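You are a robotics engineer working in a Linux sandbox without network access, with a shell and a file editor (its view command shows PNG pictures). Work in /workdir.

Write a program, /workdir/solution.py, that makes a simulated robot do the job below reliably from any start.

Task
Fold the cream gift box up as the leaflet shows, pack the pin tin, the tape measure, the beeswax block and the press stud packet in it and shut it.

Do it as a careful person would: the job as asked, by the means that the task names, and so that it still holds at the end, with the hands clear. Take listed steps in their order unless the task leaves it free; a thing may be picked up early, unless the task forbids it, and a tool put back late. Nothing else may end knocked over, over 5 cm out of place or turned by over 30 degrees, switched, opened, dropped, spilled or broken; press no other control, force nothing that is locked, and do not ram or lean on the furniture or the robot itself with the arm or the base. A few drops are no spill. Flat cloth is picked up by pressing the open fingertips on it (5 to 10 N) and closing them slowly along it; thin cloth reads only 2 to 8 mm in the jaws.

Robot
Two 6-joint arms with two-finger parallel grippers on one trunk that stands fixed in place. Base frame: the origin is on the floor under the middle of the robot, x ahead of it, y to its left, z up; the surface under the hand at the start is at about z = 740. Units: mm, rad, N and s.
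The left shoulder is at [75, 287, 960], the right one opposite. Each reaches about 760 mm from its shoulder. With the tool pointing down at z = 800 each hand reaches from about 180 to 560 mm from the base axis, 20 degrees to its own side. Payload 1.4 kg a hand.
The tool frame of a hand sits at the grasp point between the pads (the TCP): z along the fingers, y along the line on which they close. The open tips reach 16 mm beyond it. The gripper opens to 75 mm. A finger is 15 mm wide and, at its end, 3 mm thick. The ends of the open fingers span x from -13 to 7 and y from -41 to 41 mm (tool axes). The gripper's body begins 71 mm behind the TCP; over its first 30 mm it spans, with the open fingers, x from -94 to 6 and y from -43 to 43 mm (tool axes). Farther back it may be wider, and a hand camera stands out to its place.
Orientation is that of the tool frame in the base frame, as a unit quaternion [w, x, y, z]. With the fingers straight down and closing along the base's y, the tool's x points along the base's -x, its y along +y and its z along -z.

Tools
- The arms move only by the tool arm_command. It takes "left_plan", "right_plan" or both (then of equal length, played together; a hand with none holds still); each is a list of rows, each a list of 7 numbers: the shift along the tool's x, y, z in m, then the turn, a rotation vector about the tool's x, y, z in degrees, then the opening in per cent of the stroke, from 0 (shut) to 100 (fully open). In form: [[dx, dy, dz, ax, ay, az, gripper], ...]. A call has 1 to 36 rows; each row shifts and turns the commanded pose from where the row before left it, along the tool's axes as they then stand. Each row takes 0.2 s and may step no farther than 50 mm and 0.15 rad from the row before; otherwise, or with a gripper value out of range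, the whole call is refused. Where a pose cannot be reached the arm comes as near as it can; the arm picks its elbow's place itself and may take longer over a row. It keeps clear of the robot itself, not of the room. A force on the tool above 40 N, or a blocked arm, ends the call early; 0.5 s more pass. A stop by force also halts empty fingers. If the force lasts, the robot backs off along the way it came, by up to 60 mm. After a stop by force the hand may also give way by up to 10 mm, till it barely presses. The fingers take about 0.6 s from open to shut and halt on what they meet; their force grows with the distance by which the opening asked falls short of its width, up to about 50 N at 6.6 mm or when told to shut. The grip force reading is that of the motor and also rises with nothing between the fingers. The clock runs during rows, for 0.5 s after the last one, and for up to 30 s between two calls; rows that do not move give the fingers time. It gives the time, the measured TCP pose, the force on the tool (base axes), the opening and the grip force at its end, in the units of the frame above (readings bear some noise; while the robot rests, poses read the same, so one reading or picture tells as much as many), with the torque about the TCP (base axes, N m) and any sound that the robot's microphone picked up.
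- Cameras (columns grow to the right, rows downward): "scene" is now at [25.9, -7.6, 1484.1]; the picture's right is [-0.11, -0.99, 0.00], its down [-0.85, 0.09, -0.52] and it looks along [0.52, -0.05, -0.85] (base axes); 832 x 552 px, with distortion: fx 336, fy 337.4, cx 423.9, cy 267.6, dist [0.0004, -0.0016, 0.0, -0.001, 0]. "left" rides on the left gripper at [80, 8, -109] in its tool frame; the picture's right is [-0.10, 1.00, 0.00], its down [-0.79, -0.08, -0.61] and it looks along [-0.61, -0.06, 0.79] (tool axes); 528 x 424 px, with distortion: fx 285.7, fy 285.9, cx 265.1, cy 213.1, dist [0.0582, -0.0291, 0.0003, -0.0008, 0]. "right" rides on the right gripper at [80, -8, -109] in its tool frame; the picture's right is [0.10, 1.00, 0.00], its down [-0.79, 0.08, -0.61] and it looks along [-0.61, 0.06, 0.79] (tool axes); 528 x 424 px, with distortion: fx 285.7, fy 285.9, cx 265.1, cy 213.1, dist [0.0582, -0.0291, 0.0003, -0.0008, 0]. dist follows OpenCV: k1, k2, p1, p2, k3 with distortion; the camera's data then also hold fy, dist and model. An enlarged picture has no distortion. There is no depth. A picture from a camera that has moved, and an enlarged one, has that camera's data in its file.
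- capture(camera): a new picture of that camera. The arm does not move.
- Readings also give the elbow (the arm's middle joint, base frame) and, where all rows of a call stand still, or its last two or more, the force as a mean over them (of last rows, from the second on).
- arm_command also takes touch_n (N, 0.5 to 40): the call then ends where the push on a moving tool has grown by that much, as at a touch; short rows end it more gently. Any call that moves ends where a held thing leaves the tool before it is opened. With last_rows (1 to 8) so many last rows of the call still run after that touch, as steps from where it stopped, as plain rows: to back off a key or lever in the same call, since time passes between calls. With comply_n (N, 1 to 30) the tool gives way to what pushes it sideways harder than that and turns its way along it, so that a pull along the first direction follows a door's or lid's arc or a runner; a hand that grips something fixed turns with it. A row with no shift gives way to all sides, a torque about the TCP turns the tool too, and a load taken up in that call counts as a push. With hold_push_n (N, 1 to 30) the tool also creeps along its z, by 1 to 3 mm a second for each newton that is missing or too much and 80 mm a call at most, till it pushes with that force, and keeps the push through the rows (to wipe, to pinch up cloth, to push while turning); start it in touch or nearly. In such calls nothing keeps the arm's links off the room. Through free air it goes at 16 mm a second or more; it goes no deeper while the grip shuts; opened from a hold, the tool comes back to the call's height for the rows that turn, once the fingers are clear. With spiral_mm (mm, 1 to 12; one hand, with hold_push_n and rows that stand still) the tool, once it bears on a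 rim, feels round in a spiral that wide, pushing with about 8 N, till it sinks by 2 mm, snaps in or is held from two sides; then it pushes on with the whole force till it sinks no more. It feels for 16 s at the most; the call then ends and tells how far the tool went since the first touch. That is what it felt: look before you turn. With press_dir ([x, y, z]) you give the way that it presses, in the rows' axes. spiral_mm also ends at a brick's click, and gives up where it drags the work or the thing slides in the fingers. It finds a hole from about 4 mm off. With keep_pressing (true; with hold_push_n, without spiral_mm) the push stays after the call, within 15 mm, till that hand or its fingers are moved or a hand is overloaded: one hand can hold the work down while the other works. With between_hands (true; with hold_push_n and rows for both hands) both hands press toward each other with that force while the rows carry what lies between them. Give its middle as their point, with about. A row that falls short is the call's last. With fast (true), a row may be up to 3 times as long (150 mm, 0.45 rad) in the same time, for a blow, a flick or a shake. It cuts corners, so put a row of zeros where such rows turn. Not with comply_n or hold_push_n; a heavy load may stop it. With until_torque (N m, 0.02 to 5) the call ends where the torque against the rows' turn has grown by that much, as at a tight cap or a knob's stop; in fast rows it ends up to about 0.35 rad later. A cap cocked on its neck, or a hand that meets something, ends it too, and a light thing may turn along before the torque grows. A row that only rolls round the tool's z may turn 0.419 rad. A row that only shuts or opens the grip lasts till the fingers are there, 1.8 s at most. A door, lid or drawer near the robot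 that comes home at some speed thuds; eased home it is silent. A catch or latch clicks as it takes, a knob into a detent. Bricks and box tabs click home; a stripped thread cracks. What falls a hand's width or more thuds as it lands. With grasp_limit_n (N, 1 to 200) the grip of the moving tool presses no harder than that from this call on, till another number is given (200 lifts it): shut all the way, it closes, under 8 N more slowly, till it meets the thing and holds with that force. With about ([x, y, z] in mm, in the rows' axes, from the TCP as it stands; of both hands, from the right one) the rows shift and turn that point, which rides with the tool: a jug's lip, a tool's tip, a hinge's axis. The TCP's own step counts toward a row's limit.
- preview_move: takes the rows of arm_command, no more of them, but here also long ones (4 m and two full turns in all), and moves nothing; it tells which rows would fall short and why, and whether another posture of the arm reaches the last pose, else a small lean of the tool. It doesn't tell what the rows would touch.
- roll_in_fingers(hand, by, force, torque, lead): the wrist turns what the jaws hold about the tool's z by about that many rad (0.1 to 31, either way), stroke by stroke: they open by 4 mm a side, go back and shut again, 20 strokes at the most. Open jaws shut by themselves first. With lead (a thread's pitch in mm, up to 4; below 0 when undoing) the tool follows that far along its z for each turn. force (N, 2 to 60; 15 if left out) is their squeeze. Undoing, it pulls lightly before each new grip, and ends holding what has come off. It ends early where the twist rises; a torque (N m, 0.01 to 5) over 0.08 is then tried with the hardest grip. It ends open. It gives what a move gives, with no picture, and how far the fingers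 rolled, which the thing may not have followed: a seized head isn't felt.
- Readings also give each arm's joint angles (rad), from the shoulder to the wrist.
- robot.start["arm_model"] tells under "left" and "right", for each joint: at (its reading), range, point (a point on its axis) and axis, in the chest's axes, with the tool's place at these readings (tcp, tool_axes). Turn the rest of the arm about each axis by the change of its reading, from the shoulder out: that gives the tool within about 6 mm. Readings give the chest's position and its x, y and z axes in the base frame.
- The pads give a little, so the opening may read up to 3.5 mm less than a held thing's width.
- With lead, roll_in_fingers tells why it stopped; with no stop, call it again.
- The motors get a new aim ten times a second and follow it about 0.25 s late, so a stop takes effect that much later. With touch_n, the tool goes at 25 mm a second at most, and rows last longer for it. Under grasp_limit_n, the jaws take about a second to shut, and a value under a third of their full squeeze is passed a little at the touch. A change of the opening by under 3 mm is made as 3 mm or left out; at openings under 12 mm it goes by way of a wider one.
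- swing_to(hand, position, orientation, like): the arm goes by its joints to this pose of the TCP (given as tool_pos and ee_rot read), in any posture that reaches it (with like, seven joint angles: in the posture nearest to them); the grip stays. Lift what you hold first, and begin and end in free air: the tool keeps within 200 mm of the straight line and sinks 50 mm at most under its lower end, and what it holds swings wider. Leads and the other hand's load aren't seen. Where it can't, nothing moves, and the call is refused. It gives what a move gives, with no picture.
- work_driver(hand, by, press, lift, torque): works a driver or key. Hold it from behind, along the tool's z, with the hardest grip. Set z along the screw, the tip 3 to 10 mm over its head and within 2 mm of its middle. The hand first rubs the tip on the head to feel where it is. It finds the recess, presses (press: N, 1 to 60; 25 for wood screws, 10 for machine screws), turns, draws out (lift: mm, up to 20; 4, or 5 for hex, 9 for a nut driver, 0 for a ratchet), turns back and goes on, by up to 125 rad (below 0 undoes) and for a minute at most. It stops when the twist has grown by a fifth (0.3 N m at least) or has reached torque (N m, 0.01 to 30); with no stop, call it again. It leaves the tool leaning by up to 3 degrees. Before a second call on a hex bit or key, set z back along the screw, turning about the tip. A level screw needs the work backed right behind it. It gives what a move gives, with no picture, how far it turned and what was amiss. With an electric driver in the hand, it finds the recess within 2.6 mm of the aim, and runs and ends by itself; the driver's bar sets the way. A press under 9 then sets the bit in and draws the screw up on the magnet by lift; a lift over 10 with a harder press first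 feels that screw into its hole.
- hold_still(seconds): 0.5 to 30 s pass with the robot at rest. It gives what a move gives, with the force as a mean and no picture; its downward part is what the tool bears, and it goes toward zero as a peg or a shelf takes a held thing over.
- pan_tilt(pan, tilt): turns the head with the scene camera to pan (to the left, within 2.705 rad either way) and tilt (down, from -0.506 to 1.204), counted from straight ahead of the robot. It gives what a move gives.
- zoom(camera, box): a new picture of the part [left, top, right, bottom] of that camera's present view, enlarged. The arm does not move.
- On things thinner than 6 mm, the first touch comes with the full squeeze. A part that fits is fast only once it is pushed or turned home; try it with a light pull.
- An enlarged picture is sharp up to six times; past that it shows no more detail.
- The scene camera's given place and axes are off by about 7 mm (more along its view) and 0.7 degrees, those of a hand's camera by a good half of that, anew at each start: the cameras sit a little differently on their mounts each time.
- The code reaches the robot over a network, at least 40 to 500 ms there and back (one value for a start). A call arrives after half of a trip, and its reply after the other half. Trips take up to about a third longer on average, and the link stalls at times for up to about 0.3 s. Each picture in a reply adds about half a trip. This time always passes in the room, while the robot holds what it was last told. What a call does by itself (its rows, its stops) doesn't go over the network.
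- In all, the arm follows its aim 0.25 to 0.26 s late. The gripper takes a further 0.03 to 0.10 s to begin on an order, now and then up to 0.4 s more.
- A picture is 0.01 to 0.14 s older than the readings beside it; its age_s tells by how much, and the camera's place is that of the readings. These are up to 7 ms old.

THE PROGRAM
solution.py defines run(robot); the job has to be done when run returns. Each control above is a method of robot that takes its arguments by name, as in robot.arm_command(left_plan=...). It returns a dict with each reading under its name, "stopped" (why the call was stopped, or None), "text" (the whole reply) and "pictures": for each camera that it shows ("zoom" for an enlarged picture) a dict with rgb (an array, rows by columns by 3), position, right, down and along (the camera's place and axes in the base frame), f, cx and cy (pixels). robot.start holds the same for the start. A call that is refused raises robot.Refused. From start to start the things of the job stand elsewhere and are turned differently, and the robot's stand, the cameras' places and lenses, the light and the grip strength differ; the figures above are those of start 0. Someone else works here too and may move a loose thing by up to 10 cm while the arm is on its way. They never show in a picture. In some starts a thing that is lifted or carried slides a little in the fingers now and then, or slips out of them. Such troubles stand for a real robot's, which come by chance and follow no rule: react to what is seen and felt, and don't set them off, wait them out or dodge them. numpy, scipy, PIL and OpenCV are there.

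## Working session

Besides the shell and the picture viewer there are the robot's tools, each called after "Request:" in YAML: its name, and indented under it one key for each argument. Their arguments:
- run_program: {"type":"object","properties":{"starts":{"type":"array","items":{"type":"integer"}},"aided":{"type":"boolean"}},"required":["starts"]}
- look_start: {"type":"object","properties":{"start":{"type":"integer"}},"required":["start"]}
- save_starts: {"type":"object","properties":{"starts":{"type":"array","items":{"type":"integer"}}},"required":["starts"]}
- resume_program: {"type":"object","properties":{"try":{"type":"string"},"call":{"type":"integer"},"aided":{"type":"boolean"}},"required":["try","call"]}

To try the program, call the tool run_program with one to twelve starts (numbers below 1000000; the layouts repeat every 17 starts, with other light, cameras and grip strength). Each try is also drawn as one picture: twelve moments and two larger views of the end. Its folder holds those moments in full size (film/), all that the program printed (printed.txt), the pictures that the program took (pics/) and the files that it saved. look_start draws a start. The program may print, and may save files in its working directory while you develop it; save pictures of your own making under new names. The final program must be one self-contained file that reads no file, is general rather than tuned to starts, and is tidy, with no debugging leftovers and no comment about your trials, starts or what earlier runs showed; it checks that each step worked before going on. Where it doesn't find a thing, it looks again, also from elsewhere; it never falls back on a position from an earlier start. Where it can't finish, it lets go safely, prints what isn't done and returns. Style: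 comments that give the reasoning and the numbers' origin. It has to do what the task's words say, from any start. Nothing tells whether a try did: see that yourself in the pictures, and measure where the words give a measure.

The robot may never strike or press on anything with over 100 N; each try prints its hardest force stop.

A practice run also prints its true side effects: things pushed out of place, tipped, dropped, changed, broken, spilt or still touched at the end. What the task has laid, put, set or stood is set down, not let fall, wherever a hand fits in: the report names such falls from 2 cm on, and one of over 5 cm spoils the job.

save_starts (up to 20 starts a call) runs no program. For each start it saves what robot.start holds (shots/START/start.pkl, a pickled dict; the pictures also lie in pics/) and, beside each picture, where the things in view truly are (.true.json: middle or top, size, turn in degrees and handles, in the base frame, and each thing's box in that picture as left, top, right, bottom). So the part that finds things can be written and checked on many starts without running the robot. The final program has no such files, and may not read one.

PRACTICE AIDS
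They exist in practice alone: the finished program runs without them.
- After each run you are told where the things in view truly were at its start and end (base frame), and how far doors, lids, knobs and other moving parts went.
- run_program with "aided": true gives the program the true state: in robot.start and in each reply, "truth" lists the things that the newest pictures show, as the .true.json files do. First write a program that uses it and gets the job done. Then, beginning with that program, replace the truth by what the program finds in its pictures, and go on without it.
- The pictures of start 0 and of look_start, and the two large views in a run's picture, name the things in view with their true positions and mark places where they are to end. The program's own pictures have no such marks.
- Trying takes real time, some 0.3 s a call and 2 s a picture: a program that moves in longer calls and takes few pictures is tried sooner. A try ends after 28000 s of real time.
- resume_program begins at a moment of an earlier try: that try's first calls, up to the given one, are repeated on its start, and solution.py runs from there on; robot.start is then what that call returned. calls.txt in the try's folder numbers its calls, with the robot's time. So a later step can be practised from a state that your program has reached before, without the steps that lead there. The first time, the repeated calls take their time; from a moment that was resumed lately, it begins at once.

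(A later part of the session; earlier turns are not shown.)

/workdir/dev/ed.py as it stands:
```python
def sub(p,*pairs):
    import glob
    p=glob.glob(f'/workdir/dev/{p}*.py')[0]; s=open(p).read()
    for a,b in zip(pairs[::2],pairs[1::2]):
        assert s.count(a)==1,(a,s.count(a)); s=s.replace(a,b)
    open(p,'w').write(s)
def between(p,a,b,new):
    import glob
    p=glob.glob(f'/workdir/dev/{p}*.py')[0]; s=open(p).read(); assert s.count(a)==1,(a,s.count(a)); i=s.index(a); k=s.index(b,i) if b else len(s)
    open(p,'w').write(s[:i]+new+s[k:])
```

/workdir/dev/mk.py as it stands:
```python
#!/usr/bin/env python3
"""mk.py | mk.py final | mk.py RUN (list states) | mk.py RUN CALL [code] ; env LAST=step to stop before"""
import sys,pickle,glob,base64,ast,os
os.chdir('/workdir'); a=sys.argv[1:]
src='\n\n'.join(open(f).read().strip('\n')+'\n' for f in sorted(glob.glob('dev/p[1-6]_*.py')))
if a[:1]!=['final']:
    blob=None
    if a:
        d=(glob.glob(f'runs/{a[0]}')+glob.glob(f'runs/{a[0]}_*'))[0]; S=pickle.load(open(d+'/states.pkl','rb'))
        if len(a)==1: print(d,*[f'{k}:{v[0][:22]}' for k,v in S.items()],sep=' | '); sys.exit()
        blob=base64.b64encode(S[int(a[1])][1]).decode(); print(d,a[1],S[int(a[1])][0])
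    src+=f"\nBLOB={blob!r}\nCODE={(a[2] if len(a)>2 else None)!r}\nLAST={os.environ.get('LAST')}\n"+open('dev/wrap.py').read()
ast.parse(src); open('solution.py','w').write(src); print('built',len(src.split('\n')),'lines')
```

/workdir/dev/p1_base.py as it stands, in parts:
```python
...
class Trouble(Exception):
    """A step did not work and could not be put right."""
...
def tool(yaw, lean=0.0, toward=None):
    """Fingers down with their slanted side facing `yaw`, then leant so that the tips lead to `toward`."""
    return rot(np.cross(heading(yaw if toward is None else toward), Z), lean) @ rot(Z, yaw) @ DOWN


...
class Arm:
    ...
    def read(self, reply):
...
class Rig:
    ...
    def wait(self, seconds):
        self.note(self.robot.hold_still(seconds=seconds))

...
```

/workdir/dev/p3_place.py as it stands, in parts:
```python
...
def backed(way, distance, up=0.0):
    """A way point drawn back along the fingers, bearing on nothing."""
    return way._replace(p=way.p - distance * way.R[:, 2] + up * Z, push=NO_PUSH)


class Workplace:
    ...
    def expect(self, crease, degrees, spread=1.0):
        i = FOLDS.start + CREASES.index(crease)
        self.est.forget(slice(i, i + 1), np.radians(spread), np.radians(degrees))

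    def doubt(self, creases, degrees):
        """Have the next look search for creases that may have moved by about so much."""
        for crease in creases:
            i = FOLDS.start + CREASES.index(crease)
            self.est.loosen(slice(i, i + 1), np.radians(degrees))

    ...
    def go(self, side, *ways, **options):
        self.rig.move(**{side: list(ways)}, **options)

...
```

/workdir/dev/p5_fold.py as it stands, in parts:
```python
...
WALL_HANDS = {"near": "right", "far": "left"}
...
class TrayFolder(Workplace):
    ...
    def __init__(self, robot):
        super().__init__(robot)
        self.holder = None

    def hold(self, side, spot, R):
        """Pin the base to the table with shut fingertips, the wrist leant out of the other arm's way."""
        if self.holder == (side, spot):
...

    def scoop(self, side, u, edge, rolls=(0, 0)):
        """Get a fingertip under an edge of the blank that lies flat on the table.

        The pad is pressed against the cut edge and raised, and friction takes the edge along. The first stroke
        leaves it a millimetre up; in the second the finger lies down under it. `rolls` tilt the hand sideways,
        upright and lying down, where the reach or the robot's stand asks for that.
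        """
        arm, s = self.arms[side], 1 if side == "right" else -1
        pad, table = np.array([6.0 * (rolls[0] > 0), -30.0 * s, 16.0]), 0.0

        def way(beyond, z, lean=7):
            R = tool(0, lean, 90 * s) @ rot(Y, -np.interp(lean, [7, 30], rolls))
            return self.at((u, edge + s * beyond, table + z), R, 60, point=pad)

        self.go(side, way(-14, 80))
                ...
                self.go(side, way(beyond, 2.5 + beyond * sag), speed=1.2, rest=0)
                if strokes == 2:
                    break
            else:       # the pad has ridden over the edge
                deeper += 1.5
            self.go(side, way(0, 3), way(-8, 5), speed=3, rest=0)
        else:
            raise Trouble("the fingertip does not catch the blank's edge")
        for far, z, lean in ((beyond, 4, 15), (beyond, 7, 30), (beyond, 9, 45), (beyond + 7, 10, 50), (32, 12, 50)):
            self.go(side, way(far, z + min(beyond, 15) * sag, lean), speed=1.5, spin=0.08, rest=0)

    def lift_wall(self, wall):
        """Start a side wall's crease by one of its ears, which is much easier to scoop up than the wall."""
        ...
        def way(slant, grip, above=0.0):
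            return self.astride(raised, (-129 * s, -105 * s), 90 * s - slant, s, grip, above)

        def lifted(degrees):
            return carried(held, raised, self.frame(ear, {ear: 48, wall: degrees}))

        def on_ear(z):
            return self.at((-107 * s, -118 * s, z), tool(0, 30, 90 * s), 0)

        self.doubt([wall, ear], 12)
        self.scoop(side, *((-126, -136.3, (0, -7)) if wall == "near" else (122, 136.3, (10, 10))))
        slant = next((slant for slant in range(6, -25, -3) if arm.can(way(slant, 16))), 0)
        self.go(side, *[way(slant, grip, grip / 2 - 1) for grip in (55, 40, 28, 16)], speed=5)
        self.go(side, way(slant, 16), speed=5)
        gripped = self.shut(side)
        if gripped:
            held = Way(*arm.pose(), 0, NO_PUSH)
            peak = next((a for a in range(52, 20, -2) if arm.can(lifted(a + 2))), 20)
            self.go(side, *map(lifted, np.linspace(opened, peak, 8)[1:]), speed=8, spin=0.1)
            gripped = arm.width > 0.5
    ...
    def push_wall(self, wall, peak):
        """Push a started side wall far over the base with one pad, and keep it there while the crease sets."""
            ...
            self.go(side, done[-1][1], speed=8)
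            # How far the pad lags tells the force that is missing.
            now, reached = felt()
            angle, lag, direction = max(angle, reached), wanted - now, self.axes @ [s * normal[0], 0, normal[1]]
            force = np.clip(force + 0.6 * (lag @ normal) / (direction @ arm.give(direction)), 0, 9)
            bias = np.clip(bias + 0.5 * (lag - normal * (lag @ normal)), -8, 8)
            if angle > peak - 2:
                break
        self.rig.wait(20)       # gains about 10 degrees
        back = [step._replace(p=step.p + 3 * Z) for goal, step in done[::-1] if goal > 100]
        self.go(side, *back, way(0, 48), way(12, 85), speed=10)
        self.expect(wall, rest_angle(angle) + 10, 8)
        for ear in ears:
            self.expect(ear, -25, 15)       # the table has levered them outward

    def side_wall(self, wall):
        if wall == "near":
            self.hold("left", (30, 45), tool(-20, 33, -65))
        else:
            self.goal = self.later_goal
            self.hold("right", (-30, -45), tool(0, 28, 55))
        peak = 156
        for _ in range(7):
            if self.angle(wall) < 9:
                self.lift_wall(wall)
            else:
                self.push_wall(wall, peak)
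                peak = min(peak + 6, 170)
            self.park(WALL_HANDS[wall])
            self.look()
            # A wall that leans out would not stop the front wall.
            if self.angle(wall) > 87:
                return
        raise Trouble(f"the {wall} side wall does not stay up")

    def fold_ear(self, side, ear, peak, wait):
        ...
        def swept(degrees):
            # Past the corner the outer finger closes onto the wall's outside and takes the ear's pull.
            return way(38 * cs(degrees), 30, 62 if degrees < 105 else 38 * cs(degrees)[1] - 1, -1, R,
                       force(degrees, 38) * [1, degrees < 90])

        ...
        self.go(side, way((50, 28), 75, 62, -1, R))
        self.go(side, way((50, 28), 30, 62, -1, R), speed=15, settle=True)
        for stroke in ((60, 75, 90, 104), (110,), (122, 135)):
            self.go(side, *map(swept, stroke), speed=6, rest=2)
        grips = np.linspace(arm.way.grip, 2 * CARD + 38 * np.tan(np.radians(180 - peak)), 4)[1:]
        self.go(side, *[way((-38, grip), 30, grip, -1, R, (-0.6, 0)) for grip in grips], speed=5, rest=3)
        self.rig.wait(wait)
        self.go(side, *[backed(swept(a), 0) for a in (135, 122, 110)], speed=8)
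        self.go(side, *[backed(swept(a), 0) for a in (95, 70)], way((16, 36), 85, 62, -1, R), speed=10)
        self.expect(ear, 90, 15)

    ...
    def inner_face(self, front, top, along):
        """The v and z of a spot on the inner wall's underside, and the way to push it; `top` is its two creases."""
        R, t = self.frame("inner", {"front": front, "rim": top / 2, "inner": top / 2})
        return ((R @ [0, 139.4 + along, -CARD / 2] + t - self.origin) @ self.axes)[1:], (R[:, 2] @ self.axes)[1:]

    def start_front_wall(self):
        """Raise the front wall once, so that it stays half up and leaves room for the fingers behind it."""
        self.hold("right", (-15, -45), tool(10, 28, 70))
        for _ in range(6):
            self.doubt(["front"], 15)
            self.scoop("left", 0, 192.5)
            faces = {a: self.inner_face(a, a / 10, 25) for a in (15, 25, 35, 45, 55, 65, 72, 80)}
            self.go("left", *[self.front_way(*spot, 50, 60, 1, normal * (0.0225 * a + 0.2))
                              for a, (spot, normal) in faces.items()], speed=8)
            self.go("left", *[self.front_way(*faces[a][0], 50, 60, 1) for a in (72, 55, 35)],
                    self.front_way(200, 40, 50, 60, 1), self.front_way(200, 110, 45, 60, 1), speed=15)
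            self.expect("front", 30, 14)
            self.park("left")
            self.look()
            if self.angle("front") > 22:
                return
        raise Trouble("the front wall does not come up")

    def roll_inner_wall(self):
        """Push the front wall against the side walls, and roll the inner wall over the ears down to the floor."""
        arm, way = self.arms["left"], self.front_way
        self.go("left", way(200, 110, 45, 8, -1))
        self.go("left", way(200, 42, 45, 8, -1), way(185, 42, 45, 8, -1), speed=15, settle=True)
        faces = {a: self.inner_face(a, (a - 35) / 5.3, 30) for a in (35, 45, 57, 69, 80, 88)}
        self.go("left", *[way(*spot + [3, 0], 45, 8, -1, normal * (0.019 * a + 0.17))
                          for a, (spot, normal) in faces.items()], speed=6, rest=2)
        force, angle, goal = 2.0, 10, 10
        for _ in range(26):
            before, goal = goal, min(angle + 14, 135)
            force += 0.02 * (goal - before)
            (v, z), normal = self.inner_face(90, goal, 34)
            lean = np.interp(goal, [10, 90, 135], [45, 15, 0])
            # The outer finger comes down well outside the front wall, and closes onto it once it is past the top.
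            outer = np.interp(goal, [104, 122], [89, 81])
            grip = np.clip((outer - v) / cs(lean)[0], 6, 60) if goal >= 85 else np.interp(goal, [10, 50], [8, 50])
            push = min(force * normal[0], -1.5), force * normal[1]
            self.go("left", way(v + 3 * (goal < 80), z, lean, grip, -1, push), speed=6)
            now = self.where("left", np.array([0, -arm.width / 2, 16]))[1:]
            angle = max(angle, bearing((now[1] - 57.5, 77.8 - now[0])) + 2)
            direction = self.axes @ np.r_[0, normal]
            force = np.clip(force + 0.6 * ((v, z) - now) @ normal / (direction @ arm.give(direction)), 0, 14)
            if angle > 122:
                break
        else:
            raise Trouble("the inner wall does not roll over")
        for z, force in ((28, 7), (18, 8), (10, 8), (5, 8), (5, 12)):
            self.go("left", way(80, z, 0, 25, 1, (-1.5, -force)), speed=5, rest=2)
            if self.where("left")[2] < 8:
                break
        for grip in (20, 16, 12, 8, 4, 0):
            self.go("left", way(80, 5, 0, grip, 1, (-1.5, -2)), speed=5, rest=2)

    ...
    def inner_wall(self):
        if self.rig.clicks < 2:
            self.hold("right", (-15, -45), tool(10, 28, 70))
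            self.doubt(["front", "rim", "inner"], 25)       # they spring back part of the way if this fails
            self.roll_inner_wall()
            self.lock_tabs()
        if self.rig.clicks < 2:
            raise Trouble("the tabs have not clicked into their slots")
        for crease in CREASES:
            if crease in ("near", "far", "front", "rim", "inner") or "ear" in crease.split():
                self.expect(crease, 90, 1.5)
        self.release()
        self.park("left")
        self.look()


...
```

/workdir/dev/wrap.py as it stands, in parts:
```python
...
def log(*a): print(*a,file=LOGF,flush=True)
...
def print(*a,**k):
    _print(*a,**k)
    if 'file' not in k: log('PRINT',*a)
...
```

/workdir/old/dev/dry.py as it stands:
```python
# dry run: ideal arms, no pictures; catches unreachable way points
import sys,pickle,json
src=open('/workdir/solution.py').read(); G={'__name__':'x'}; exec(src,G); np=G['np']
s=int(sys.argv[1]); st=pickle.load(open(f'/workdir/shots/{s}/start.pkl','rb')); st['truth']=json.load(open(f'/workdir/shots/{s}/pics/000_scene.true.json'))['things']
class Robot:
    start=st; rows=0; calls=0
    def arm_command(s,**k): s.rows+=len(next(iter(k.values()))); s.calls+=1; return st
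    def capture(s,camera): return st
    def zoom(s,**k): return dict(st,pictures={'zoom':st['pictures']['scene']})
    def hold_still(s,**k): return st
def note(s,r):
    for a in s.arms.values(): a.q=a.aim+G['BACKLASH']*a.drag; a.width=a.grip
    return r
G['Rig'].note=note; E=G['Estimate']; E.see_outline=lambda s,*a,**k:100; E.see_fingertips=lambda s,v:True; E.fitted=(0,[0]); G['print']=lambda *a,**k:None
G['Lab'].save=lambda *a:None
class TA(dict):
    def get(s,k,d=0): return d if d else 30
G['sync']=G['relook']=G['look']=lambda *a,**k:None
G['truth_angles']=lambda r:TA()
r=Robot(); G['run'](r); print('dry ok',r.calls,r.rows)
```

View /workdir/m1.png

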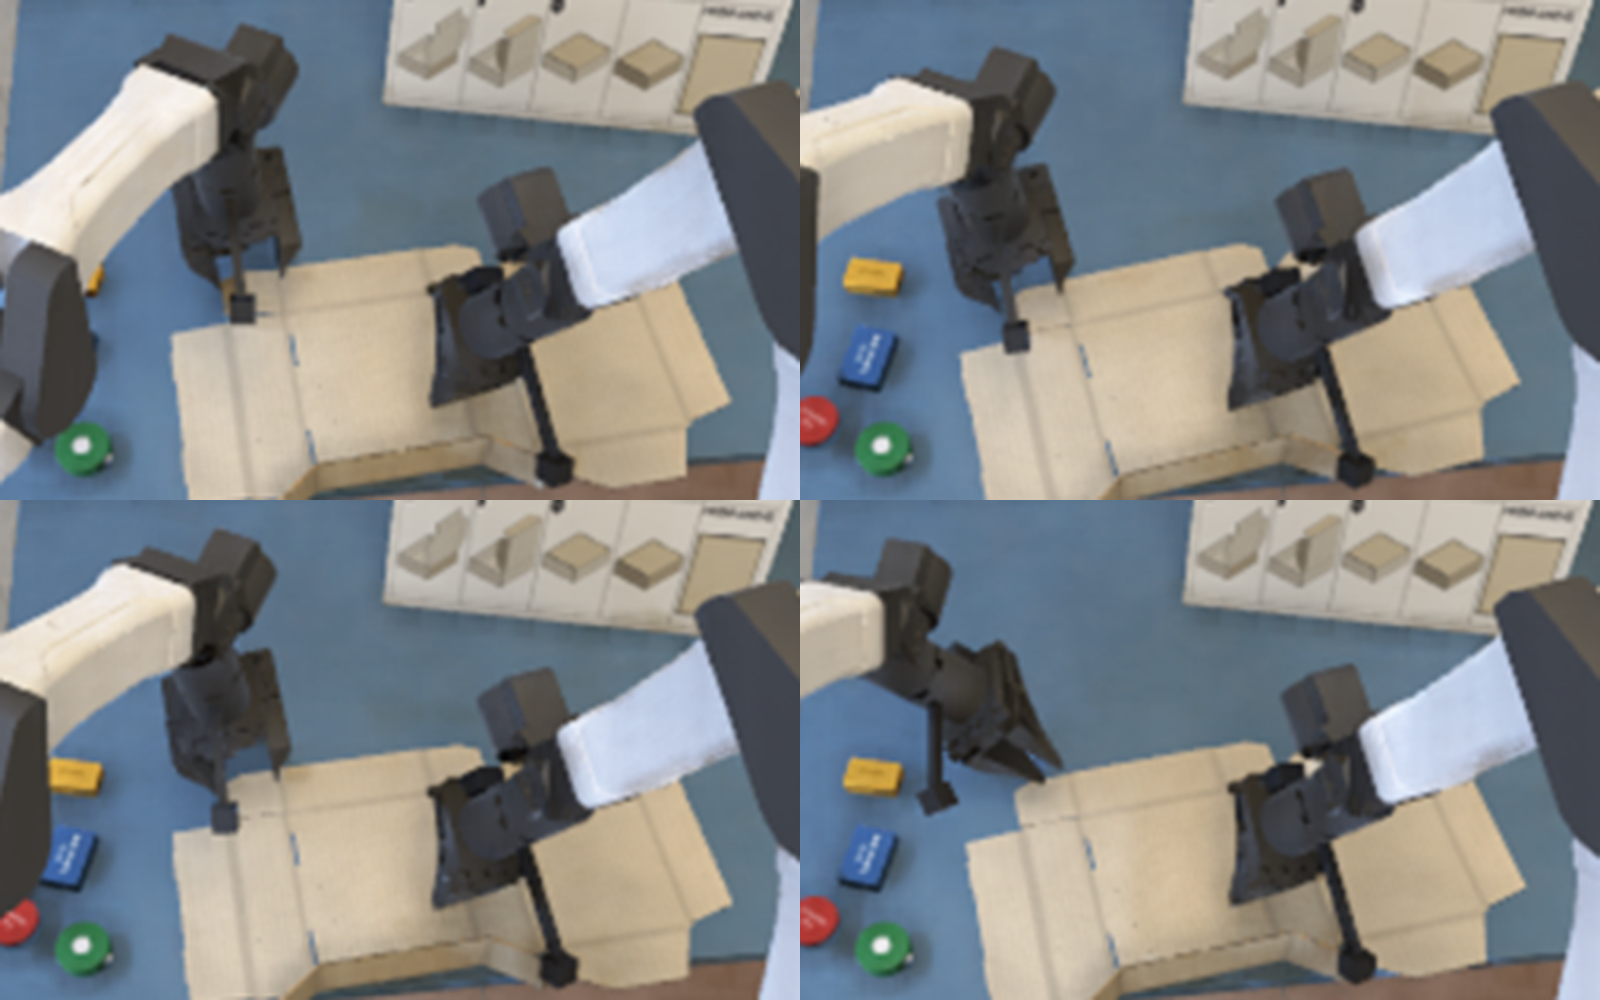

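```bash
cd /workdir; cat > /tmp/sc.py <<'E'
import re,glob,numpy as np
for key,step in (('nbe','STEP 6'),('ffe','STEP 7'),('front','STEP 12')):
  print(key)
  for f in sorted(glob.glob('runs/080_start*/log.txt')+glob.glob('runs/076_start*/log.txt')):
    L=open(f).read().split('\n'); i=[k for k,l in enumerate(L) if step+' ' in l]
    if not i: continue
    rows=[];a=0;seen=False
    for l in L[i[0]:]:
        if ' scoop ' in l:
            seen=True
            m=re.search(rf' {key}=(-?\d+)',l); a=int(m[1]) if m else a
            p=[float(x) for x in re.search(r'[LR]\[([^\]]*)\]',l)[1].split()]; e=[float(x) for x in re.search(r'e\[([^\]]*)\]',l)[1].split()]
            rows.append((a,p,e))
        elif seen: break
    o=''
    for (a,p,e),lean in zip(rows[-7:],(7,7,15,30,45,50,50)):
        o+=f' {a:3d}° z{p[2]-30*np.sin(np.radians(lean)):3.0f} e{e[1]:3.0f},{e[2]:3.0f} |'
    print(f[5:18].ljust(13),len(rows),o)
E
python3 /tmp/sc.py
```

```text
nbe
076_start0/lo 18    2° z -1 e-13,  1 |   5° z  2 e-13, -0 |   5° z  2 e-12, -2 |   5° z  2 e-11, -5 |  12° z  5 e -5, -4 |  12° z  4 e -8, -6 |  27° z 10 e -3, -2 |
076_start1/lo 21    0° z -3 e-12, -0 |   5° z  1 e-12,  0 |   5° z  1 e-12, -2 |   7° z  2 e-11, -4 |   9° z  4 e -9, -4 |  17° z  5 e -8, -4 |  28° z  8 e -3, -3 |
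076_start10/l 18    2° z -1 e-12,  2 |   5° z  2 e-12,  1 |   5° z  1 e-12, -2 |   5° z  3 e-12, -4 |  10° z  4 e -8, -4 |  17° z  5 e -7, -4 |  28° z  9 e -3, -2 |
076_start13/l 18    1° z -2 e-12,  1 |   4° z  2 e-12,  0 |   4° z  1 e-12, -2 |   6° z  3 e-11, -3 |  12° z  5 e -6, -4 |  15° z  5 e -8, -4 |  26° z  9 e -4, -2 |
076_start2/lo 21    2° z  0 e-12,  3 |   4° z  2 e-12,  0 |   4° z  2 e-12, -2 |   6° z  4 e-11, -3 |  12° z  6 e -7, -4 |  17° z  7 e -7, -3 |  26° z  9 e -3, -3 |
076_start4/lo 16    2° z -1 e-12,  2 |   5° z  2 e-11,  1 |   5° z  2 e-11, -1 |   1° z  6 e -1,  0 |   1° z  7 e -3, -1 |   1° z  9 e -2, -0 |   1° z 11 e -1, -0 |
076_start5/lo 16    1° z -1 e-10,  1 |   4° z  2 e-10, -1 |   4° z  3 e-10, -2 |   6° z  5 e-10, -3 |   1° z  9 e -2, -1 |   1° z  9 e -1, -1 |   1° z 13 e -0,  0 |
076_start6/lo 17    3° z  0 e-13,  2 |   6° z  3 e-13,  1 |   6° z  3 e-12, -2 |   9° z  5 e-10, -2 |  12° z  6 e -7, -3 |  17° z  7 e -6, -3 |  21° z  8 e-11, -4 |
076_start7/lo 19    3° z -7 e-11, -1 |   7° z -2 e-10, -0 |   7° z  0 e-10, -0 |   6° z  1 e -8, -2 |   6° z  2 e -7, -3 |  11° z  3 e -7, -3 |  22° z  6 e -3, -2 |
076_start8/lo 21    1° z -1 e-12,  0 |   4° z  1 e-11, -1 |   5° z  3 e-10, -1 |   5° z  4 e-10, -3 |  11° z  6 e -6, -3 |  16° z  6 e -6, -4 |  21° z  8 e-10, -4 |
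080_start3401 19    3° z -1 e-12,  2 |   5° z  1 e-12, -0 |   6° z  2 e-12, -0 |   8° z  3 e-10, -3 |  15° z  6 e -6, -2 |  16° z  5 e -8, -4 |  29° z  9 e -2, -2 |
080_start3403 17    1° z -1 e-12,  0 |   6° z  3 e-12,  1 |   6° z  2 e-12, -2 |   6° z  4 e-11, -3 |   9° z  5 e -8, -4 |  16° z  6 e -7, -3 |  26° z  9 e -4, -2 |
080_start3404 16    1° z -2 e-12,  0 |   4° z  0 e-12, -2 |   4° z  0 e-12, -3 |   6° z  2 e-11, -4 |   9° z  3 e -7, -5 |  15° z  4 e -7, -5 |  26° z  8 e -2, -3 |
080_start3407 20    3° z -6 e-11, -0 |   6° z -2 e-10, -1 |   7° z  0 e-10, -0 |   7° z  1 e -9, -2 |   7° z  2 e -6, -4 |  12° z  2 e -8, -4 |  23° z  6 e -3, -3 |
080_start3408 17    3° z  1 e-12,  2 |   5° z  3 e-12,  0 |   6° z  4 e-12, -1 |  10° z  6 e -9, -2 |  12° z  7 e -6, -2 |  19° z  9 e -5, -2 |  24° z  9 e -6, -3 |
080_start3411 18    3° z -1 e-13,  2 |   6° z  2 e-12,  0 |   6° z  2 e-12, -2 |   7° z  4 e-11, -3 |  12° z  6 e -7, -3 |  16° z  6 e -8, -3 |  26° z 10 e -4, -2 |
080_start3412 15    1° z -1 e-12,  1 |   4° z  2 e-11, -0 |   5° z  2 e-10, -1 |   6° z  4 e -9, -3 |   6° z  5 e -8, -4 |  15° z  6 e -6, -4 |  25° z 10 e -2, -2 |
080_start3414 17    1° z -2 e-12,  0 |   4° z  1 e-12, -0 |   6° z  3 e-12, -0 |   9° z  5 e-10, -2 |   7° z  4 e-10, -5 |   8° z  3 e-13, -7 |  26° z  9 e -4, -2 |
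080_start3415 16    1° z -1 e-12,  1 |   5° z  2 e-12, -0 |   5° z  2 e-12, -2 |   6° z  3 e-10, -4 |  12° z  6 e -5, -3 |  14° z  5 e -7, -5 |  26° z 11 e -4, -2 |
080_start3416 21    2° z  0 e-13,  2 |   4° z  2 e-13, -0 |   4° z  2 e-13, -2 |   7° z  3 e-11, -3 |  12° z  6 e -7, -3 |  16° z  6 e -8, -4 |  27° z 10 e -3, -2 |
ffe
076_start0/lo 21    1° z -3 e 22, -2 |   1° z -2 e 22, -6 |   1° z -3 e 20, -8 |   2° z -3 e 19,-10 |  17° z  3 e  8, -7 |  26° z  6 e  4, -4 |  28° z  8 e  4, -5 |
076_start1/lo 20    1° z -3 e 21, -2 |   4° z  0 e 21, -4 |   2° z -2 e 19, -6 |   2° z -2 e 18,-10 |  13° z -0 e  9, -9 |  24° z  4 e  4, -6 |  28° z  8 e  2, -5 |
076_start10/l 16    1° z  0 e 20, -2 |   4° z  3 e 20, -3 |   2° z  0 e 18, -6 |   3° z  1 e 18, -9 |  12° z  4 e 12, -8 |  24° z  9 e  5, -4 |  30° z 13 e  3, -2 |
076_start13/l 20    1° z -2 e 21, -2 |   2° z -1 e 21, -6 |   2° z -2 e 20, -7 |   2° z -2 e 19,-10 |  17° z  3 e  8, -7 |  24° z  5 e  6, -6 |  28° z  9 e  4, -4 |
076_start2/lo 15    1° z -3 e 21, -2 |   6° z  2 e 20, -2 |   2° z -2 e 19, -7 |   2° z -2 e 18,-10 |  15° z  2 e  9, -8 |  26° z  7 e  4, -3 |  28° z 10 e  4, -3 |
076_start4/lo 18    1° z -3 e 22, -2 |   4° z  1 e 21, -3 |   1° z -2 e 20, -6 |   1° z -2 e 19, -9 |  14° z -0 e  9, -9 |  26° z  6 e  4, -4 |  30° z 11 e  3, -1 |
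076_start5/lo 18    1° z -7 e 24, -4 |   1° z -5 e 24, -8 |   2° z -5 e 22, -8 |   2° z -4 e 21,-10 |  12° z -1 e 13, -9 |  28° z  5 e  5, -4 |  31° z  8 e  4, -2 |
076_start6/lo 21    1° z -4 e 23, -3 |   4° z  1 e 23, -3 |   1° z -2 e 21, -6 |   1° z -1 e 20, -9 |  12° z  1 e 11, -9 |  19° z  0 e  8,-10 |  24° z  5 e  7, -7 |
076_start8/lo 19    2° z -3 e 22, -0 |   7° z  4 e 21,  1 |   0° z  0 e  5, -3 |   0° z  4 e  2, -2 |   0° z  3 e  3, -5 |   0° z  9 e  0,  0 |   0° z 16 e -2,  6 |
080_start3401 20    1° z -3 e 21, -2 |   7° z  3 e 21, -1 |   1° z -2 e 20, -7 |   1° z -2 e 18,-10 |  14° z -0 e  9,-10 |  23° z  4 e  6, -6 |  32° z 12 e  1, -0 |
080_start3403 21    1° z -4 e 21, -2 |   5° z  1 e 20, -2 |   1° z -3 e 19, -7 |   1° z -3 e 18,-10 |  13° z  1 e 10, -8 |  26° z  7 e  4, -3 |  28° z  9 e  4, -3 |
080_start3404 21    0° z -4 e 24, -2 |   9° z  5 e 23,  1 |   1° z -3 e 22, -7 |   1° z -3 e 21,-10 |  13° z -0 e 11, -9 |  26° z  6 e  5, -4 |  30° z  8 e  2, -4 |
080_start3407 25    1° z -3 e 22,  0 |   5° z  0 e 22, -3 |   3° z -3 e 20, -6 |   3° z -3 e 19,-10 |  22° z  6 e  6, -3 |  27° z  7 e  4, -3 |  32° z 10 e  3, -1 |
080_start3408 17    0° z -4 e 23, -2 |   8° z  4 e 22, -0 |   1° z -2 e 21, -7 |   1° z -2 e 20,-10 |  18° z  2 e  7, -8 |  26° z  6 e  5, -4 |  32° z 12 e  3, -0 |
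080_start3411 21    1° z -2 e 21, -2 |   6° z  3 e 21, -1 |   1° z -2 e 19, -6 |   2° z -1 e 19, -9 |  12° z  2 e 11, -8 |  25° z  7 e  4, -4 |  32° z 13 e  1, -0 |
080_start3412 19    1° z -5 e 22, -3 |   1° z -4 e 22, -7 |   1° z -4 e 20, -8 |   2° z -4 e 19,-10 |  15° z -0 e 10, -8 |  24° z  4 e  6, -5 |  32° z 10 e  2, -2 |
080_start3414 18    0° z -4 e 22, -3 |   6° z  2 e 22, -2 |   1° z -3 e 20, -7 |   1° z -3 e 19,-10 |  15° z  1 e  9, -9 |  25° z  5 e  5, -5 |  33° z 11 e  0, -1 |
080_start3415 17    1° z -4 e 22, -3 |   5° z  1 e 22, -3 |   2° z -3 e 20, -7 |   2° z -2 e 19,-10 |  18° z  2 e  6, -7 |  26° z  5 e  2, -5 |  28° z  7 e  3, -5 |
080_start3416 21    1° z -1 e 18, -1 |   5° z  3 e 18, -2 |   1° z -1 e 18, -7 |   1° z -1 e 18,-10 |  15° z  3 e  8, -8 |  24° z  8 e  5, -4 |  30° z 12 e  2, -2 |
front
076_start0/lo 15    0° z -4 e 21, -2 |   0° z -3 e 21, -6 |   0° z -4 e 20, -8 |   0° z -3 e 19,-10 |   5° z  1 e 10, -8 |   8° z  3 e  8, -6 |  10° z  7 e  6, -5 |
076_start1/lo 21    0° z -4 e 21, -2 |   2° z -2 e 20, -4 |   2° z -3 e 19, -6 |   2° z -3 e 18,-10 |   5° z -1 e 10,-10 |   8° z  2 e  6, -8 |  10° z  6 e  4, -5 |
076_start10/l 18    1° z -3 e 20, -2 |   2° z  1 e 20, -3 |   2° z  1 e 19, -4 |   2° z  1 e 17, -7 |   4° z  1 e 11, -9 |   8° z  5 e  6, -6 |  10° z  8 e  5, -5 |
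076_start13/l 18    1° z -4 e 20, -2 |   1° z -3 e 20, -6 |   1° z -3 e 19, -7 |   2° z -3 e 18,-10 |   6° z -0 e  8, -9 |   8° z  2 e  6, -8 |  10° z  7 e  2, -5 |
076_start2/lo 18    1° z -4 e 21, -2 |   2° z -1 e 21, -4 |   2° z -2 e 20, -6 |   2° z -1 e 18, -8 |   5° z  1 e 10, -8 |   8° z  4 e  6, -6 |  11° z  9 e  4, -3 |
076_start4/lo 18    1° z -4 e 21, -2 |   2° z -1 e 21, -4 |   2° z -1 e 19, -5 |   2° z -1 e 18, -8 |   6° z  2 e  8, -7 |   9° z  5 e  4, -5 |  11° z  9 e  3, -3 |
076_start5/lo 16    0° z -6 e 21, -2 |   1° z -4 e 22, -6 |   1° z -4 e 20, -6 |   1° z -5 e 19,-10 |   3° z -4 e 14,-11 |   8° z  1 e  6, -7 |  10° z  5 e  5, -5 |
076_start6/lo 18    0° z -4 e 22, -2 |   1° z -2 e 21, -5 |   1° z -2 e 20, -6 |   1° z -1 e 19, -8 |   6° z  3 e 11, -6 |   8° z  5 e  8, -5 |  11° z 10 e  4, -2 |
076_start8/lo 17    2° z -5 e 20, -2 |   2° z -2 e 20, -4 |   2° z -3 e 19, -6 |   2° z -3 e 18, -9 |   5° z -0 e 10, -8 |   9° z  5 e  5, -4 |  11° z 10 e  2, -1 |
080_start3401 15    1° z -4 e 20, -2 |   2° z -2 e 20, -4 |   2° z -2 e 19, -6 |   2° z -1 e 18, -8 |   6° z  1 e  9, -8 |   8° z  3 e  6, -7 |  11° z  7 e  2, -5 |
080_start3403 15    1° z -5 e 21, -2 |   2° z -2 e 21, -5 |   2° z -3 e 20, -6 |   2° z -3 e 18, -9 |   6° z  1 e  9, -7 |   8° z  4 e  6, -5 |  10° z  7 e  4, -4 |
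080_start3404 19    0° z -4 e 21, -2 |   0° z -3 e 21, -6 |   0° z -3 e 20, -7 |   0° z -3 e 19, -9 |   4° z -1 e 14,-10 |   7° z  2 e 11, -8 |  10° z  8 e  5, -4 |
080_start3407 15    1° z -5 e 20, -2 |   1° z -4 e 20, -5 |   1° z -3 e 19, -6 |   1° z -3 e 18, -9 |   6° z -0 e  8, -8 |   8° z  1 e  6, -7 |  10° z  5 e  3, -5 |
080_start3408 21    0° z -4 e 21, -2 |   0° z -3 e 21, -6 |   0° z -3 e 20, -7 |   0° z -2 e 19, -9 |   6° z  2 e 10, -7 |   9° z  5 e  5, -5 |  11° z  9 e  3, -3 |
080_start3411 18    1° z -4 e 20, -2 |   1° z -3 e 20, -6 |   2° z -2 e 19, -6 |   2° z -3 e 18,-10 |   5° z -0 e 10, -9 |   8° z  4 e  5, -6 |  10° z  8 e  3, -4 |
080_start3412 21    1° z -5 e 21, -2 |   1° z -4 e 21, -6 |   1° z -4 e 20, -7 |   1° z -4 e 19,-10 |   6° z -1 e  8, -9 |   9° z  2 e  4, -7 |  11° z  7 e -0, -4 |
080_start3414 20    0° z -5 e 22, -2 |   1° z -3 e 22, -5 |   0° z -4 e 21, -7 |   0° z -4 e 20,-10 |   5° z -2 e 10,-10 |   6° z  0 e 10, -9 |  11° z  7 e  4, -4 |
080_start3415 15    1° z -4 e 21, -2 |   1° z -3 e 21, -5 |   1° z -4 e 20, -7 |   1° z -3 e 18,-10 |   6° z  2 e  9, -7 |   9° z  5 e  4, -4 |  11° z 10 e  2, -2 |
080_start3416 15    1° z -3 e 19, -2 |   2° z -1 e 19, -4 |   2° z -2 e 18, -6 |   2° z -2 e 17, -9 |   6° z  2 e  7, -7 |   8° z  4 e  6, -6 |  10° z  8 e  4, -4 |
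```

```bash
cd /workdir; for r in 080_start3415 076_start5 076_start10 076_start13 080_start3403 080_start3416; do echo "$r: $(awk '/-- roll_inner_wall/{p=1;next} /-- lock_tabs/{if(p)exit} p' runs/$r/log.txt | sed -n '5,20p' | sed -E 's/.* w[0-9.]+ //; s/stopped.*//; s/inner=/i/; s/rim=/r/; s/front=/F/' | tr '\n' '|')"; done; for d in runs/080_start*; do echo "$d $(awk '/-- lock_tabs/{p=1} /STEP 14|stand_back/{if(p)exit} p' $d/log.txt | grep -E 'f\[.*-[0-9]+\.\]|click' | sed -E 's/.*f\[.* (-[0-9]+)\.\] w([0-9.]+)/\1/; s/inner=/i/; s/rim=/r/; s/heard: //' | tr '\n' '|' | cut -c1-200)"; done; sed -n 1,75p dev/p2_model.py
```

```text
080_start3415:  i10 r11| i14 r17 nfe=102| r26 F91 nfe=104| r37| r49 nfe=102| r64 ffe=96 nfe=98 far=86| r74 i16 nfe=96 far=87| r77 i20 near=88 far=88| r85 i26 ffe=95 nfe=95 near=90 far=90| r97 i24 ffe=93 nfe=93| i49 r102 ffe=92 nfe=92 near=90 far=90| i59| i65 F90 r99 ffe=90 nfe=90| i89 r80 ffe=90 nfe=90 | i88 r82| i99 r76|
076_start5:  i11 r12| i14 r20| r29| r39| r51| i13 r66 ffe=100 far=85| r78 ffe=100 nfe=100 far=88| r77 i21 far=89| i23 near=89| i26 ffe=100| r80 i27 ffe=99 nfe=99 near=90 far=90| r93 ffe=95 nfe=95 near=91 far=91| r103 i43 ffe=92 nfe=92| i54| i68 F90 r96 ffe=90 nfe=91 far=90| i85 r84 far=89 |
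076_start10:  i3 r4 F89| i10 r11 F91| i14 r16| r26 nfe=98| r37 nfe=99| r50 nfe=98 ffe=95| r66 nfe=97 far=86| r80 i15 ffe=96 far=88| r91 i20 ffe=94 far=90| r98 nfe=94 ffe=93| r102 i22 nfe=93| i51 ffe=92 nfe=92 | i55| i58| i65 F89 r98 ffe=90 nfe=90| i106 r73 |
076_start13: | i3 r4 F90| i11 r12| i14 r20| r30 ffe=96| r42| r54| i12 r62 ffe=101| r65 near=86| r66 nfe=98|| r67|||||
080_start3403:  i14 r16| r25| r36| r48| r65 F88 ffe=94| r78 i12 F90 ffe=96 far=88| r81 i18 far=89| r95 ffe=93 nfe=94 near=90 far=90| r102 i20 nfe=92 far=90| i53 ffe=92 nfe=92 || i59| i80 F89 r86 ffe=90 nfe=90 || i88 r81| i100 r75|
080_start3416:  i14 r16 ffe=95| r26 ffe=96 nfe=98| r38| r51| r67 i12| r75 i17 nfe=97 far=88| r78 i21 nfe=98 near=89 far=88| r93 ffe=93 nfe=94 near=90 far=90| r102 ffe=92 nfe=92| i51 nfe=92 ffe=92 | i52| i58| i84 F89 r81 ffe=90 nfe=90 || i86 r84| i97 r77|
runs/080_start3401 -5 |-9 |-12  i94 r87|-15  i93 front=90 r88 click, click|
runs/080_start3403 -5  i98 r82|-9  i92 r88 click, click|
runs/080_start3404 -5  i95 r85|-9  i93 r88|-12  click, click|
runs/080_start3407 -5  i102 r78|-9  i93 r87|-12  i92 r88 click, click|
runs/080_start3408 -5  i93 r88 click, click|
runs/080_start3411 -5  i101 r80|-9  i92 r88 click, click|
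runs/080_start3412 -5 |-9  i124|-12  r56|-15 |-5 |-9  i124 r55|-12 |-15  r56|-5 |-9  i124|-12  r56|-15 |-5 |-9  i124|-12  r56|-15 |    raise Trouble("the tabs have not clicked into their slots")|<run_path>.Trouble: the 
runs/080_start3414 -5  i99 r81|-9  i92 r88 click, click|
runs/080_start3415 -5  i95 r85|-9  i94 r86|-12  i93 r88|-15 |-5 |-9  click, click|
runs/080_start3416 -5  i104 r76|-9  i95 r85|-12  i94 r87|-15 |-5 |-9 |-12  i92 r88 click, click|

# ---------------------------------------------------------------- the box

def mirrored(half):
    return half + [(-u, v) for u, v in half[::-1]]


def blank_panels():
    """name: (parent, a point on the crease, the way the panel extends from it, outline), measured on the flat blank.

    u runs across the box, away from the robot; v runs from the lid to the front wall.
    """
    panels = {
        "base": ("table", (0, 80.0), (0, -1), mirrored([(96, 79.6), (96, -79.6)])),
        "front": ("base", (0, 79.6), (0, 1), mirrored([(96, 134.6), (96, 79.6)])),
        "rim": ("front", (0, 134.6), (0, 1), mirrored([(93, 139.4), (93, 134.6)])),
        "inner": ("rim", (0, 139.4), (0, 1), mirrored([(35.5, 192.5), (37, 194.3), (68.5, 194.3), (70, 192.5),
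                                                       (90.5, 192.5), (93, 139.4)])),
        "back": ("base", (0, -79.6), (0, -1), mirrored([(96, -79.6), (96, -134.6)])),
        "lid": ("back", (0, -134.6), (0, -1), mirrored([(92.4, -134.6), (92.4, -286)])),
        "flap": ("lid", (0, -286), (0, -1), mirrored([(88, -286), (76, -333.5)])),
    }
    ear = [(97.5, 77.3), (97.5, 136.3), (139.5, 136.3), (149.5, 116.5), (149.5, 77.3)]
    wing = [(92.4, -138.5), (102, -140.5), (111, -146), (121, -157), (130, -171), (140, -191), (140, -263),
            (92.4, -281)]
    for name, s in (("far", 1), ("near", -1)):
        panels[name] = ("base", (96 * s, 0), (s, 0), [(u * s, v) for u, v in
                                                     ((96, 77.3), (151, 77.3), (151, -77.3), (96, -77.3))])
        for end, t in (("front", 1), ("back", -1)):
            panels[f"{name} {end} ear"] = (name, (0, 77.3 * t), (0, t), [(u * s, v * t) for u, v in ear])
        panels[name + " wing"] = ("lid", (92.4 * s, 0), (s, 0), [(u * s, v) for u, v in wing])
    return panels


PANELS = blank_panels()
CREASES = list(PANELS)      # the base's "crease" is its front edge on the table, about which the tray is tipped
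CARD = 1.6      # thickness, mm
SLOTS = np.array([[(s * u, v, 0) for u, v in ((32, 71), (73, 71), (73, 79), (32, 79))] for s in (1, -1)])   # widened


def edge_samples(step=4.0):
    """Points along all panels' edges on the flat blank: place, direction, outward normal, panel's index."""
    out = []
    for index, (_, _, _, outline) in enumerate(PANELS.values()):
        corners = np.c_[np.array(outline, float), np.zeros(len(outline))]
        sense = np.sign(np.cross(corners, np.roll(corners, -1, 0))[:, 2].sum())
        for a, b in zip(corners, np.roll(corners, -1, 0)):
            length, along = np.linalg.norm(b - a), unit(b - a)
            out += [(a + along * s, along, np.cross(along, Z) * sense, index)
                    for s in np.arange(3.0, length - 2.9, step)]
    return [np.array(column) for column in zip(*out)]


def within(outline, u, v):
    inside = np.zeros(len(u), bool)
    for (u0, v0), (u1, v1) in zip(outline, outline[1:] + outline[:1]):
        if v0 != v1:
            inside ^= ((v0 > v) != (v1 > v)) & (u < u0 + (v - v0) * (u1 - u0) / (v1 - v0))
    return inside


EDGE_POINT, EDGE_ALONG, EDGE_OUT, EDGE_PANEL = edge_samples()
# Cut edges, as against creases: no other panel adjoins them.
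EDGE_CUT = ~np.any([within(panel[3], *(EDGE_POINT + 0.5 * EDGE_OUT)[:, :2].T) for panel in PANELS.values()], 0)
CORNERS = [np.c_[panel[3], np.zeros(len(panel[3]))] for panel in PANELS.values()]


def panel_frames(place, angles):
    """Rotation and shift that carry each panel from the flat blank into the room."""
    frames = {"table": (turn(Z * place[2]), np.array([place[0], place[1], TABLE_Z + CARD / 2]))}
    for name, angle in zip(CREASES, angles):
        parent, point, way, _ = PANELS[name]
        (R, t), point = frames[parent], np.array([*point, 0.0])
        step = turn(np.array([way[1], -way[0], 0.0]) * angle)
        frames[name] = (R @ step, t + R @ (point - step @ point))
```

```bash
cd /workdir; cat > /tmp/e2.py <<'E'
exec(open('dev/ed.py').read())
sub('p5',
'''        self.go(side, *[backed(swept(a), 0) for a in (95, 70)], way((16, 36), 85, 62, -1, R), speed=10)
''',
'''        # The outer finger keeps the wall upright till the ear has sprung back. A wall that leans out holds its ears'
        # tips above the rim, where they would get under the inner wall and spoil its fold.
        self.go(side, way((14, 36), 30, 35, -1, R), speed=4)
        self.go(side, way((20, 36), 30, 62, -1, R), way((20, 36), 85, 62, -1, R), speed=10)
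''',
'''        self.rig.wait(20)       # gains about 10 degrees
''',
'''        self.rig.wait(20 if wall == "near" else 30)     # gains 10 to 13 degrees; the far wall goes less far over
''',
'''    def scoop(self, side, u, edge, rolls=(0, 0)):''','''    def scoop(self, side, u, edge, misses, rolls=(0, 0)):''',
'''upright and lying down, where the reach or the robot's stand asks for that.
''','''upright and lying down, where the reach or the robot's stand asks for that. After two `misses` the finger
        lies down higher or lower in turn: it either keeps the edge up by friction or wedges in from the table.
''',
'''        for far, z, lean in ((beyond, 4, 15), (beyond, 7, 30), (beyond, 9, 45), (beyond + 7, 10, 50), (32, 12, 50)):
            self.go(side, way(far, z + min(beyond, 15) * sag, lean), speed=1.5, spin=0.08, rest=0)
''','''        higher = min(beyond, 15) * sag + (0, 0, 5, -3)[misses % 4]
        for far, z, lean in ((beyond, 4, 15), (beyond, 7, 30), (beyond, 9, 45), (beyond + 7, 10, 50), (32, 12, 50)):
            self.go(side, way(far, z + higher, lean), speed=1.5, spin=0.08, rest=0)
''',
'''        self.scoop(side, *((-126, -136.3, (0, -7)) if wall == "near" else (122, 136.3, (10, 10))))
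''','''        self.lifts[wall] += 1
        u, rolls = (-126, (0, -7)) if wall == "near" else (122, (10, 10))
        self.scoop(side, u, -136.3 * s, self.lifts[wall] - 1, rolls)
''',
'''        self.holder = None

    def hold''','''        self.holder = None
        self.lifts = dict.fromkeys(WALL_HANDS, 0)       # attempts to start each side wall

    def hold''',
'''        if wall == "near":
            self.hold("left", (30, 45), tool(-20, 33, -65))
        else:
            self.goal = self.later_goal
            self.hold("right", (-30, -45), tool(0, 28, 55))
        peak = 156
        for _ in range(7):
            if self.angle(wall) < 9:
                self.lift_wall(wall)
            else:
                self.push_wall(wall, peak)
''','''        side, s, R = ("left", 1, tool(-20, 33, -65)) if wall == "near" else ("right", -1, tool(0, 28, 55))
        if wall == "far":
            self.goal = self.later_goal
        peak = 156
        for _ in range(7):
            flat = self.angle(wall) < 9
            # After two misses the blank is held nearer to the ear, so that it cannot turn away from the finger.
            self.hold(side, (-40 * s if flat and self.lifts[wall] > 1 else 30 * s, 45 * s), R)
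            if flat:
                self.lift_wall(wall)
            else:
                self.push_wall(wall, peak)
''',
'''        for _ in range(6):
            self.doubt(["front"], 15)
            self.scoop("left", 0, 192.5)
''','''        for misses in range(6):
            self.doubt(["front"], 15)
            self.scoop("left", 0, 192.5, misses)
''',
'''        self.go("left", way(200, 110, 45, 8, -1))
        self.go("left", way(200, 42, 45, 8, -1), way(185, 42, 45, 8, -1), speed=15, settle=True)
        faces = {a: self.inner_face(a, (a - 35) / 5.3, 30) for a in (35, 45, 57, 69, 80, 88)}
        self.go("left", *[way(*spot + [3, 0], 45, 8, -1, normal * (0.019 * a + 0.17))
                          for a, (spot, normal) in faces.items()], speed=6, rest=2)
        force, angle, goal = 2.0, 10, 10
        for _ in range(26):
''','''        if self.angle("rim") + self.angle("inner") < 50:
            self.go("left", way(200, 110, 45, 8, -1))
            self.go("left", way(200, 42, 45, 8, -1), way(185, 42, 45, 8, -1), speed=15, settle=True)
            faces = {a: self.inner_face(a, (a - 35) / 5.3, 30) for a in (35, 45, 57, 69, 80, 88)}
            self.go("left", *[way(*spot + [3, 0], 45, 8, -1, normal * (0.019 * a + 0.17))
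                              for a, (spot, normal) in faces.items()], speed=6, rest=2)
            force, angle, goal = 2.0, 10, 10
        else:
            # Rolled before, it has sprung back to a shelf over the ears, which the open jaws come round.
            self.go("left", way(175, 110, 45, 74, 1))
            self.go("left", way(175, 60, 45, 74, 1), way(135, 28, 45, 74, 1), speed=15, settle=True)
            self.go("left", way(110, 28, 45, 74, 1), way(81, 30, 45, 74, 1, (-3, 0)), way(81, 40, 25, 52, 1, (-3, 0)),
                    speed=5, rest=2)
            force, angle, goal = 3.5, 100, 100
        for _ in range(26):
''',
'''            if angle > 122:
                break
        else:
            raise Trouble("the inner wall does not roll over")
''','''            if angle > 122:
                break
        # Should the tabs not take, the creases spring back to about half of what they have been bent.
        for crease, degrees in (("front", 48), ("rim", 0.4 * angle), ("inner", 0.45 * angle)):
            self.expect(crease, degrees, 15)
        if angle <= 122:
            raise Trouble("the inner wall does not roll over")
''',
'''            self.doubt(["front", "rim", "inner"], 25)       # they spring back part of the way if this fails
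''','''            self.doubt(["front", "rim", "inner"], 10)
''',
'''            self.go("left", way(80, z, 0, 25, 1, (-1.5, -force)), speed=5, rest=2)''','''            self.go("left", way(80, z, 0, 25, 1, (-1.5, -force)), speed=5, rest=2)''')
E
python3 /tmp/e2.py; python3 dev/mk.py; sed -n 1,80p dev/dry.py; cat dev/lab.py
```

```text
built 2070 lines
# dry run of the folding with ideal arms and no pictures: unreachable way points and least clearances.  dry.py X [first last]
exec(open('/workdir/dev/lab.py').read()); import traceback
st=pickle.load(open('/workdir/shots/1/start.pkl','rb')); GX=float(sys.argv[1]); first,last=(map(int,sys.argv[2:4]) if len(sys.argv)>2 else (6,99))
class Robot:
    start=st; rows=0; calls=0
    def arm_command(s,**k): s.rows+=len(next(iter(k.values()))); s.calls+=1; return dict(stopped=None,text='')
    def hold_still(s,**k): return {}
least={}
def note(s,r):
    f=sys._getframe(1)
    while f.f_code.co_name in('move','go','settle','wait','shut','let_go'): f=f.f_back
    for a in s.arms.values():
        q=a.ik(a.way.p,a.way.R,a.aim+a.offset); a.q=q-a.offset+BACKLASH*a.drag; a.width=max(a.grip,6 if a.side=='left' else 1.2)
    if cur[0]>=first:
        c=clear(s.arms,{h:a.q for h,a in s.arms.items()},{h:a.grip for h,a in s.arms.items()}); d=least.setdefault((cur[0],f.f_code.co_name),{})
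        for h,a in s.arms.items(): m=np.degrees(np.minimum(a.q-a.limits[:,0],a.limits[:,1]-a.q)); c[h[0]+'lim']=(m.min(),'j%d'%(m.argmin()+1)); c[h[0]+'elbow']=(np.degrees(a.q[2]),'')
        for k,v in c.items(): d[k]=min(d.get(k,(1e9,)),(v[0],v[1],f.f_lineno))
    s.clicks=2; return r
Rig.note=note; Job.look=lambda s:None
r=Robot(); j=Job(r); j.later_goal=j.goal=place_of(GX,-110,10); j.est.x[PLACE]=j.goal
j.expect=lambda k,d,s=1:Job.expect(j,k,94 if k=='lid' and d>50 else d,s)
LIM=dict(hands=50,slab=42,own=30,tab=6,lim=9,elbow=45,leaf=-99)
for i,(name,f) in list(enumerate(j.steps()))[6:last]:
    cur=[i]
    if 'pack' in name: continue
    try: f()
    except Exception: print(name); traceback.print_exc(limit=-3)
print('dry',r.calls,r.rows)
for k,d in least.items():
    o=[f'{n}={v[0]:.0f}({v[1]})@{v[2]}' for n,v in d.items() if v[0]<LIM[n if n=='hands' else n[1:]]]
    if o: print(*k,*o)
# offline helpers: exec this.  load(run,call) -> job restored from states.pkl / looks.pkl
import pickle,glob,json,sys,os,io
src=''.join(open(f).read() for f in sorted(glob.glob('/workdir/dev/p[1-6]_*.py'))); src=src.replace('< beyond / 2','< 1e9') if 'dry' in sys.argv[0] else src; exec(compile(src,'sol','exec'))
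exec(open('/workdir/dev/coll.py').read())
_w=open('/workdir/dev/wrap.py').read(); G={}
exec(_w[_w.index('def enc('):_w.index('_Job=Job')]); exec(_w[_w.index('TN={'):_w.index('LOGF=')])
np.set_printoptions(precision=1,suppress=True,linewidth=220)
class Dummy: n=0; ang={}
def rundir(run): return sorted(glob.glob(f'/workdir/runs/{run}*'),key=len)[0]
def thaw(blob): j=Job.__new__(Job); restore(j,Dummy(),blob); return j
def load(run,call): return thaw(pickle.load(open(rundir(run)+'/states.pkl','rb'))[call][1])
def looks(run): return pickle.load(open(rundir(run)+'/looks.pkl','rb'))
def pic_of(run,n):
    fs=[f for f in sorted(glob.glob(rundir(run)+'/pics/*.png'),key=lambda f:int(os.path.basename(f).split('_')[0])) if not os.path.basename(f).startswith('000')]
    ns=[int(l.split()[0]) for l in open(rundir(run)+'/calls.txt') if l.split()[-1] in('zoom','capture')]
    return dict(zip(ns[::-1],fs[::-1]))[n]
def view_of(run,rec,job):
    from PIL import Image
    f=pic_of(run,rec['n']); d=json.load(open(f[:-4]+'.json')); d['rgb']=np.array(Image.open(f).convert('RGB')); return View(d,rec['camera'],job.tables[rec['camera']])
def gaps(job,frames=None,**ways):
    qs={h:job.arms[h].ik(w.p,w.R,job.arms[h].aim+job.arms[h].offset) for h,w in ways.items()}
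    if any(q is None for q in qs.values()): return 'unreachable'
    return ' '.join(f'{k}={d:.0f}({n})' for k,(d,n) in clear(job.arms,{h:q-job.arms[h].offset for h,q in qs.items()},{h:w.grip for h,w in ways.items()},frames).items() if d<70)
```

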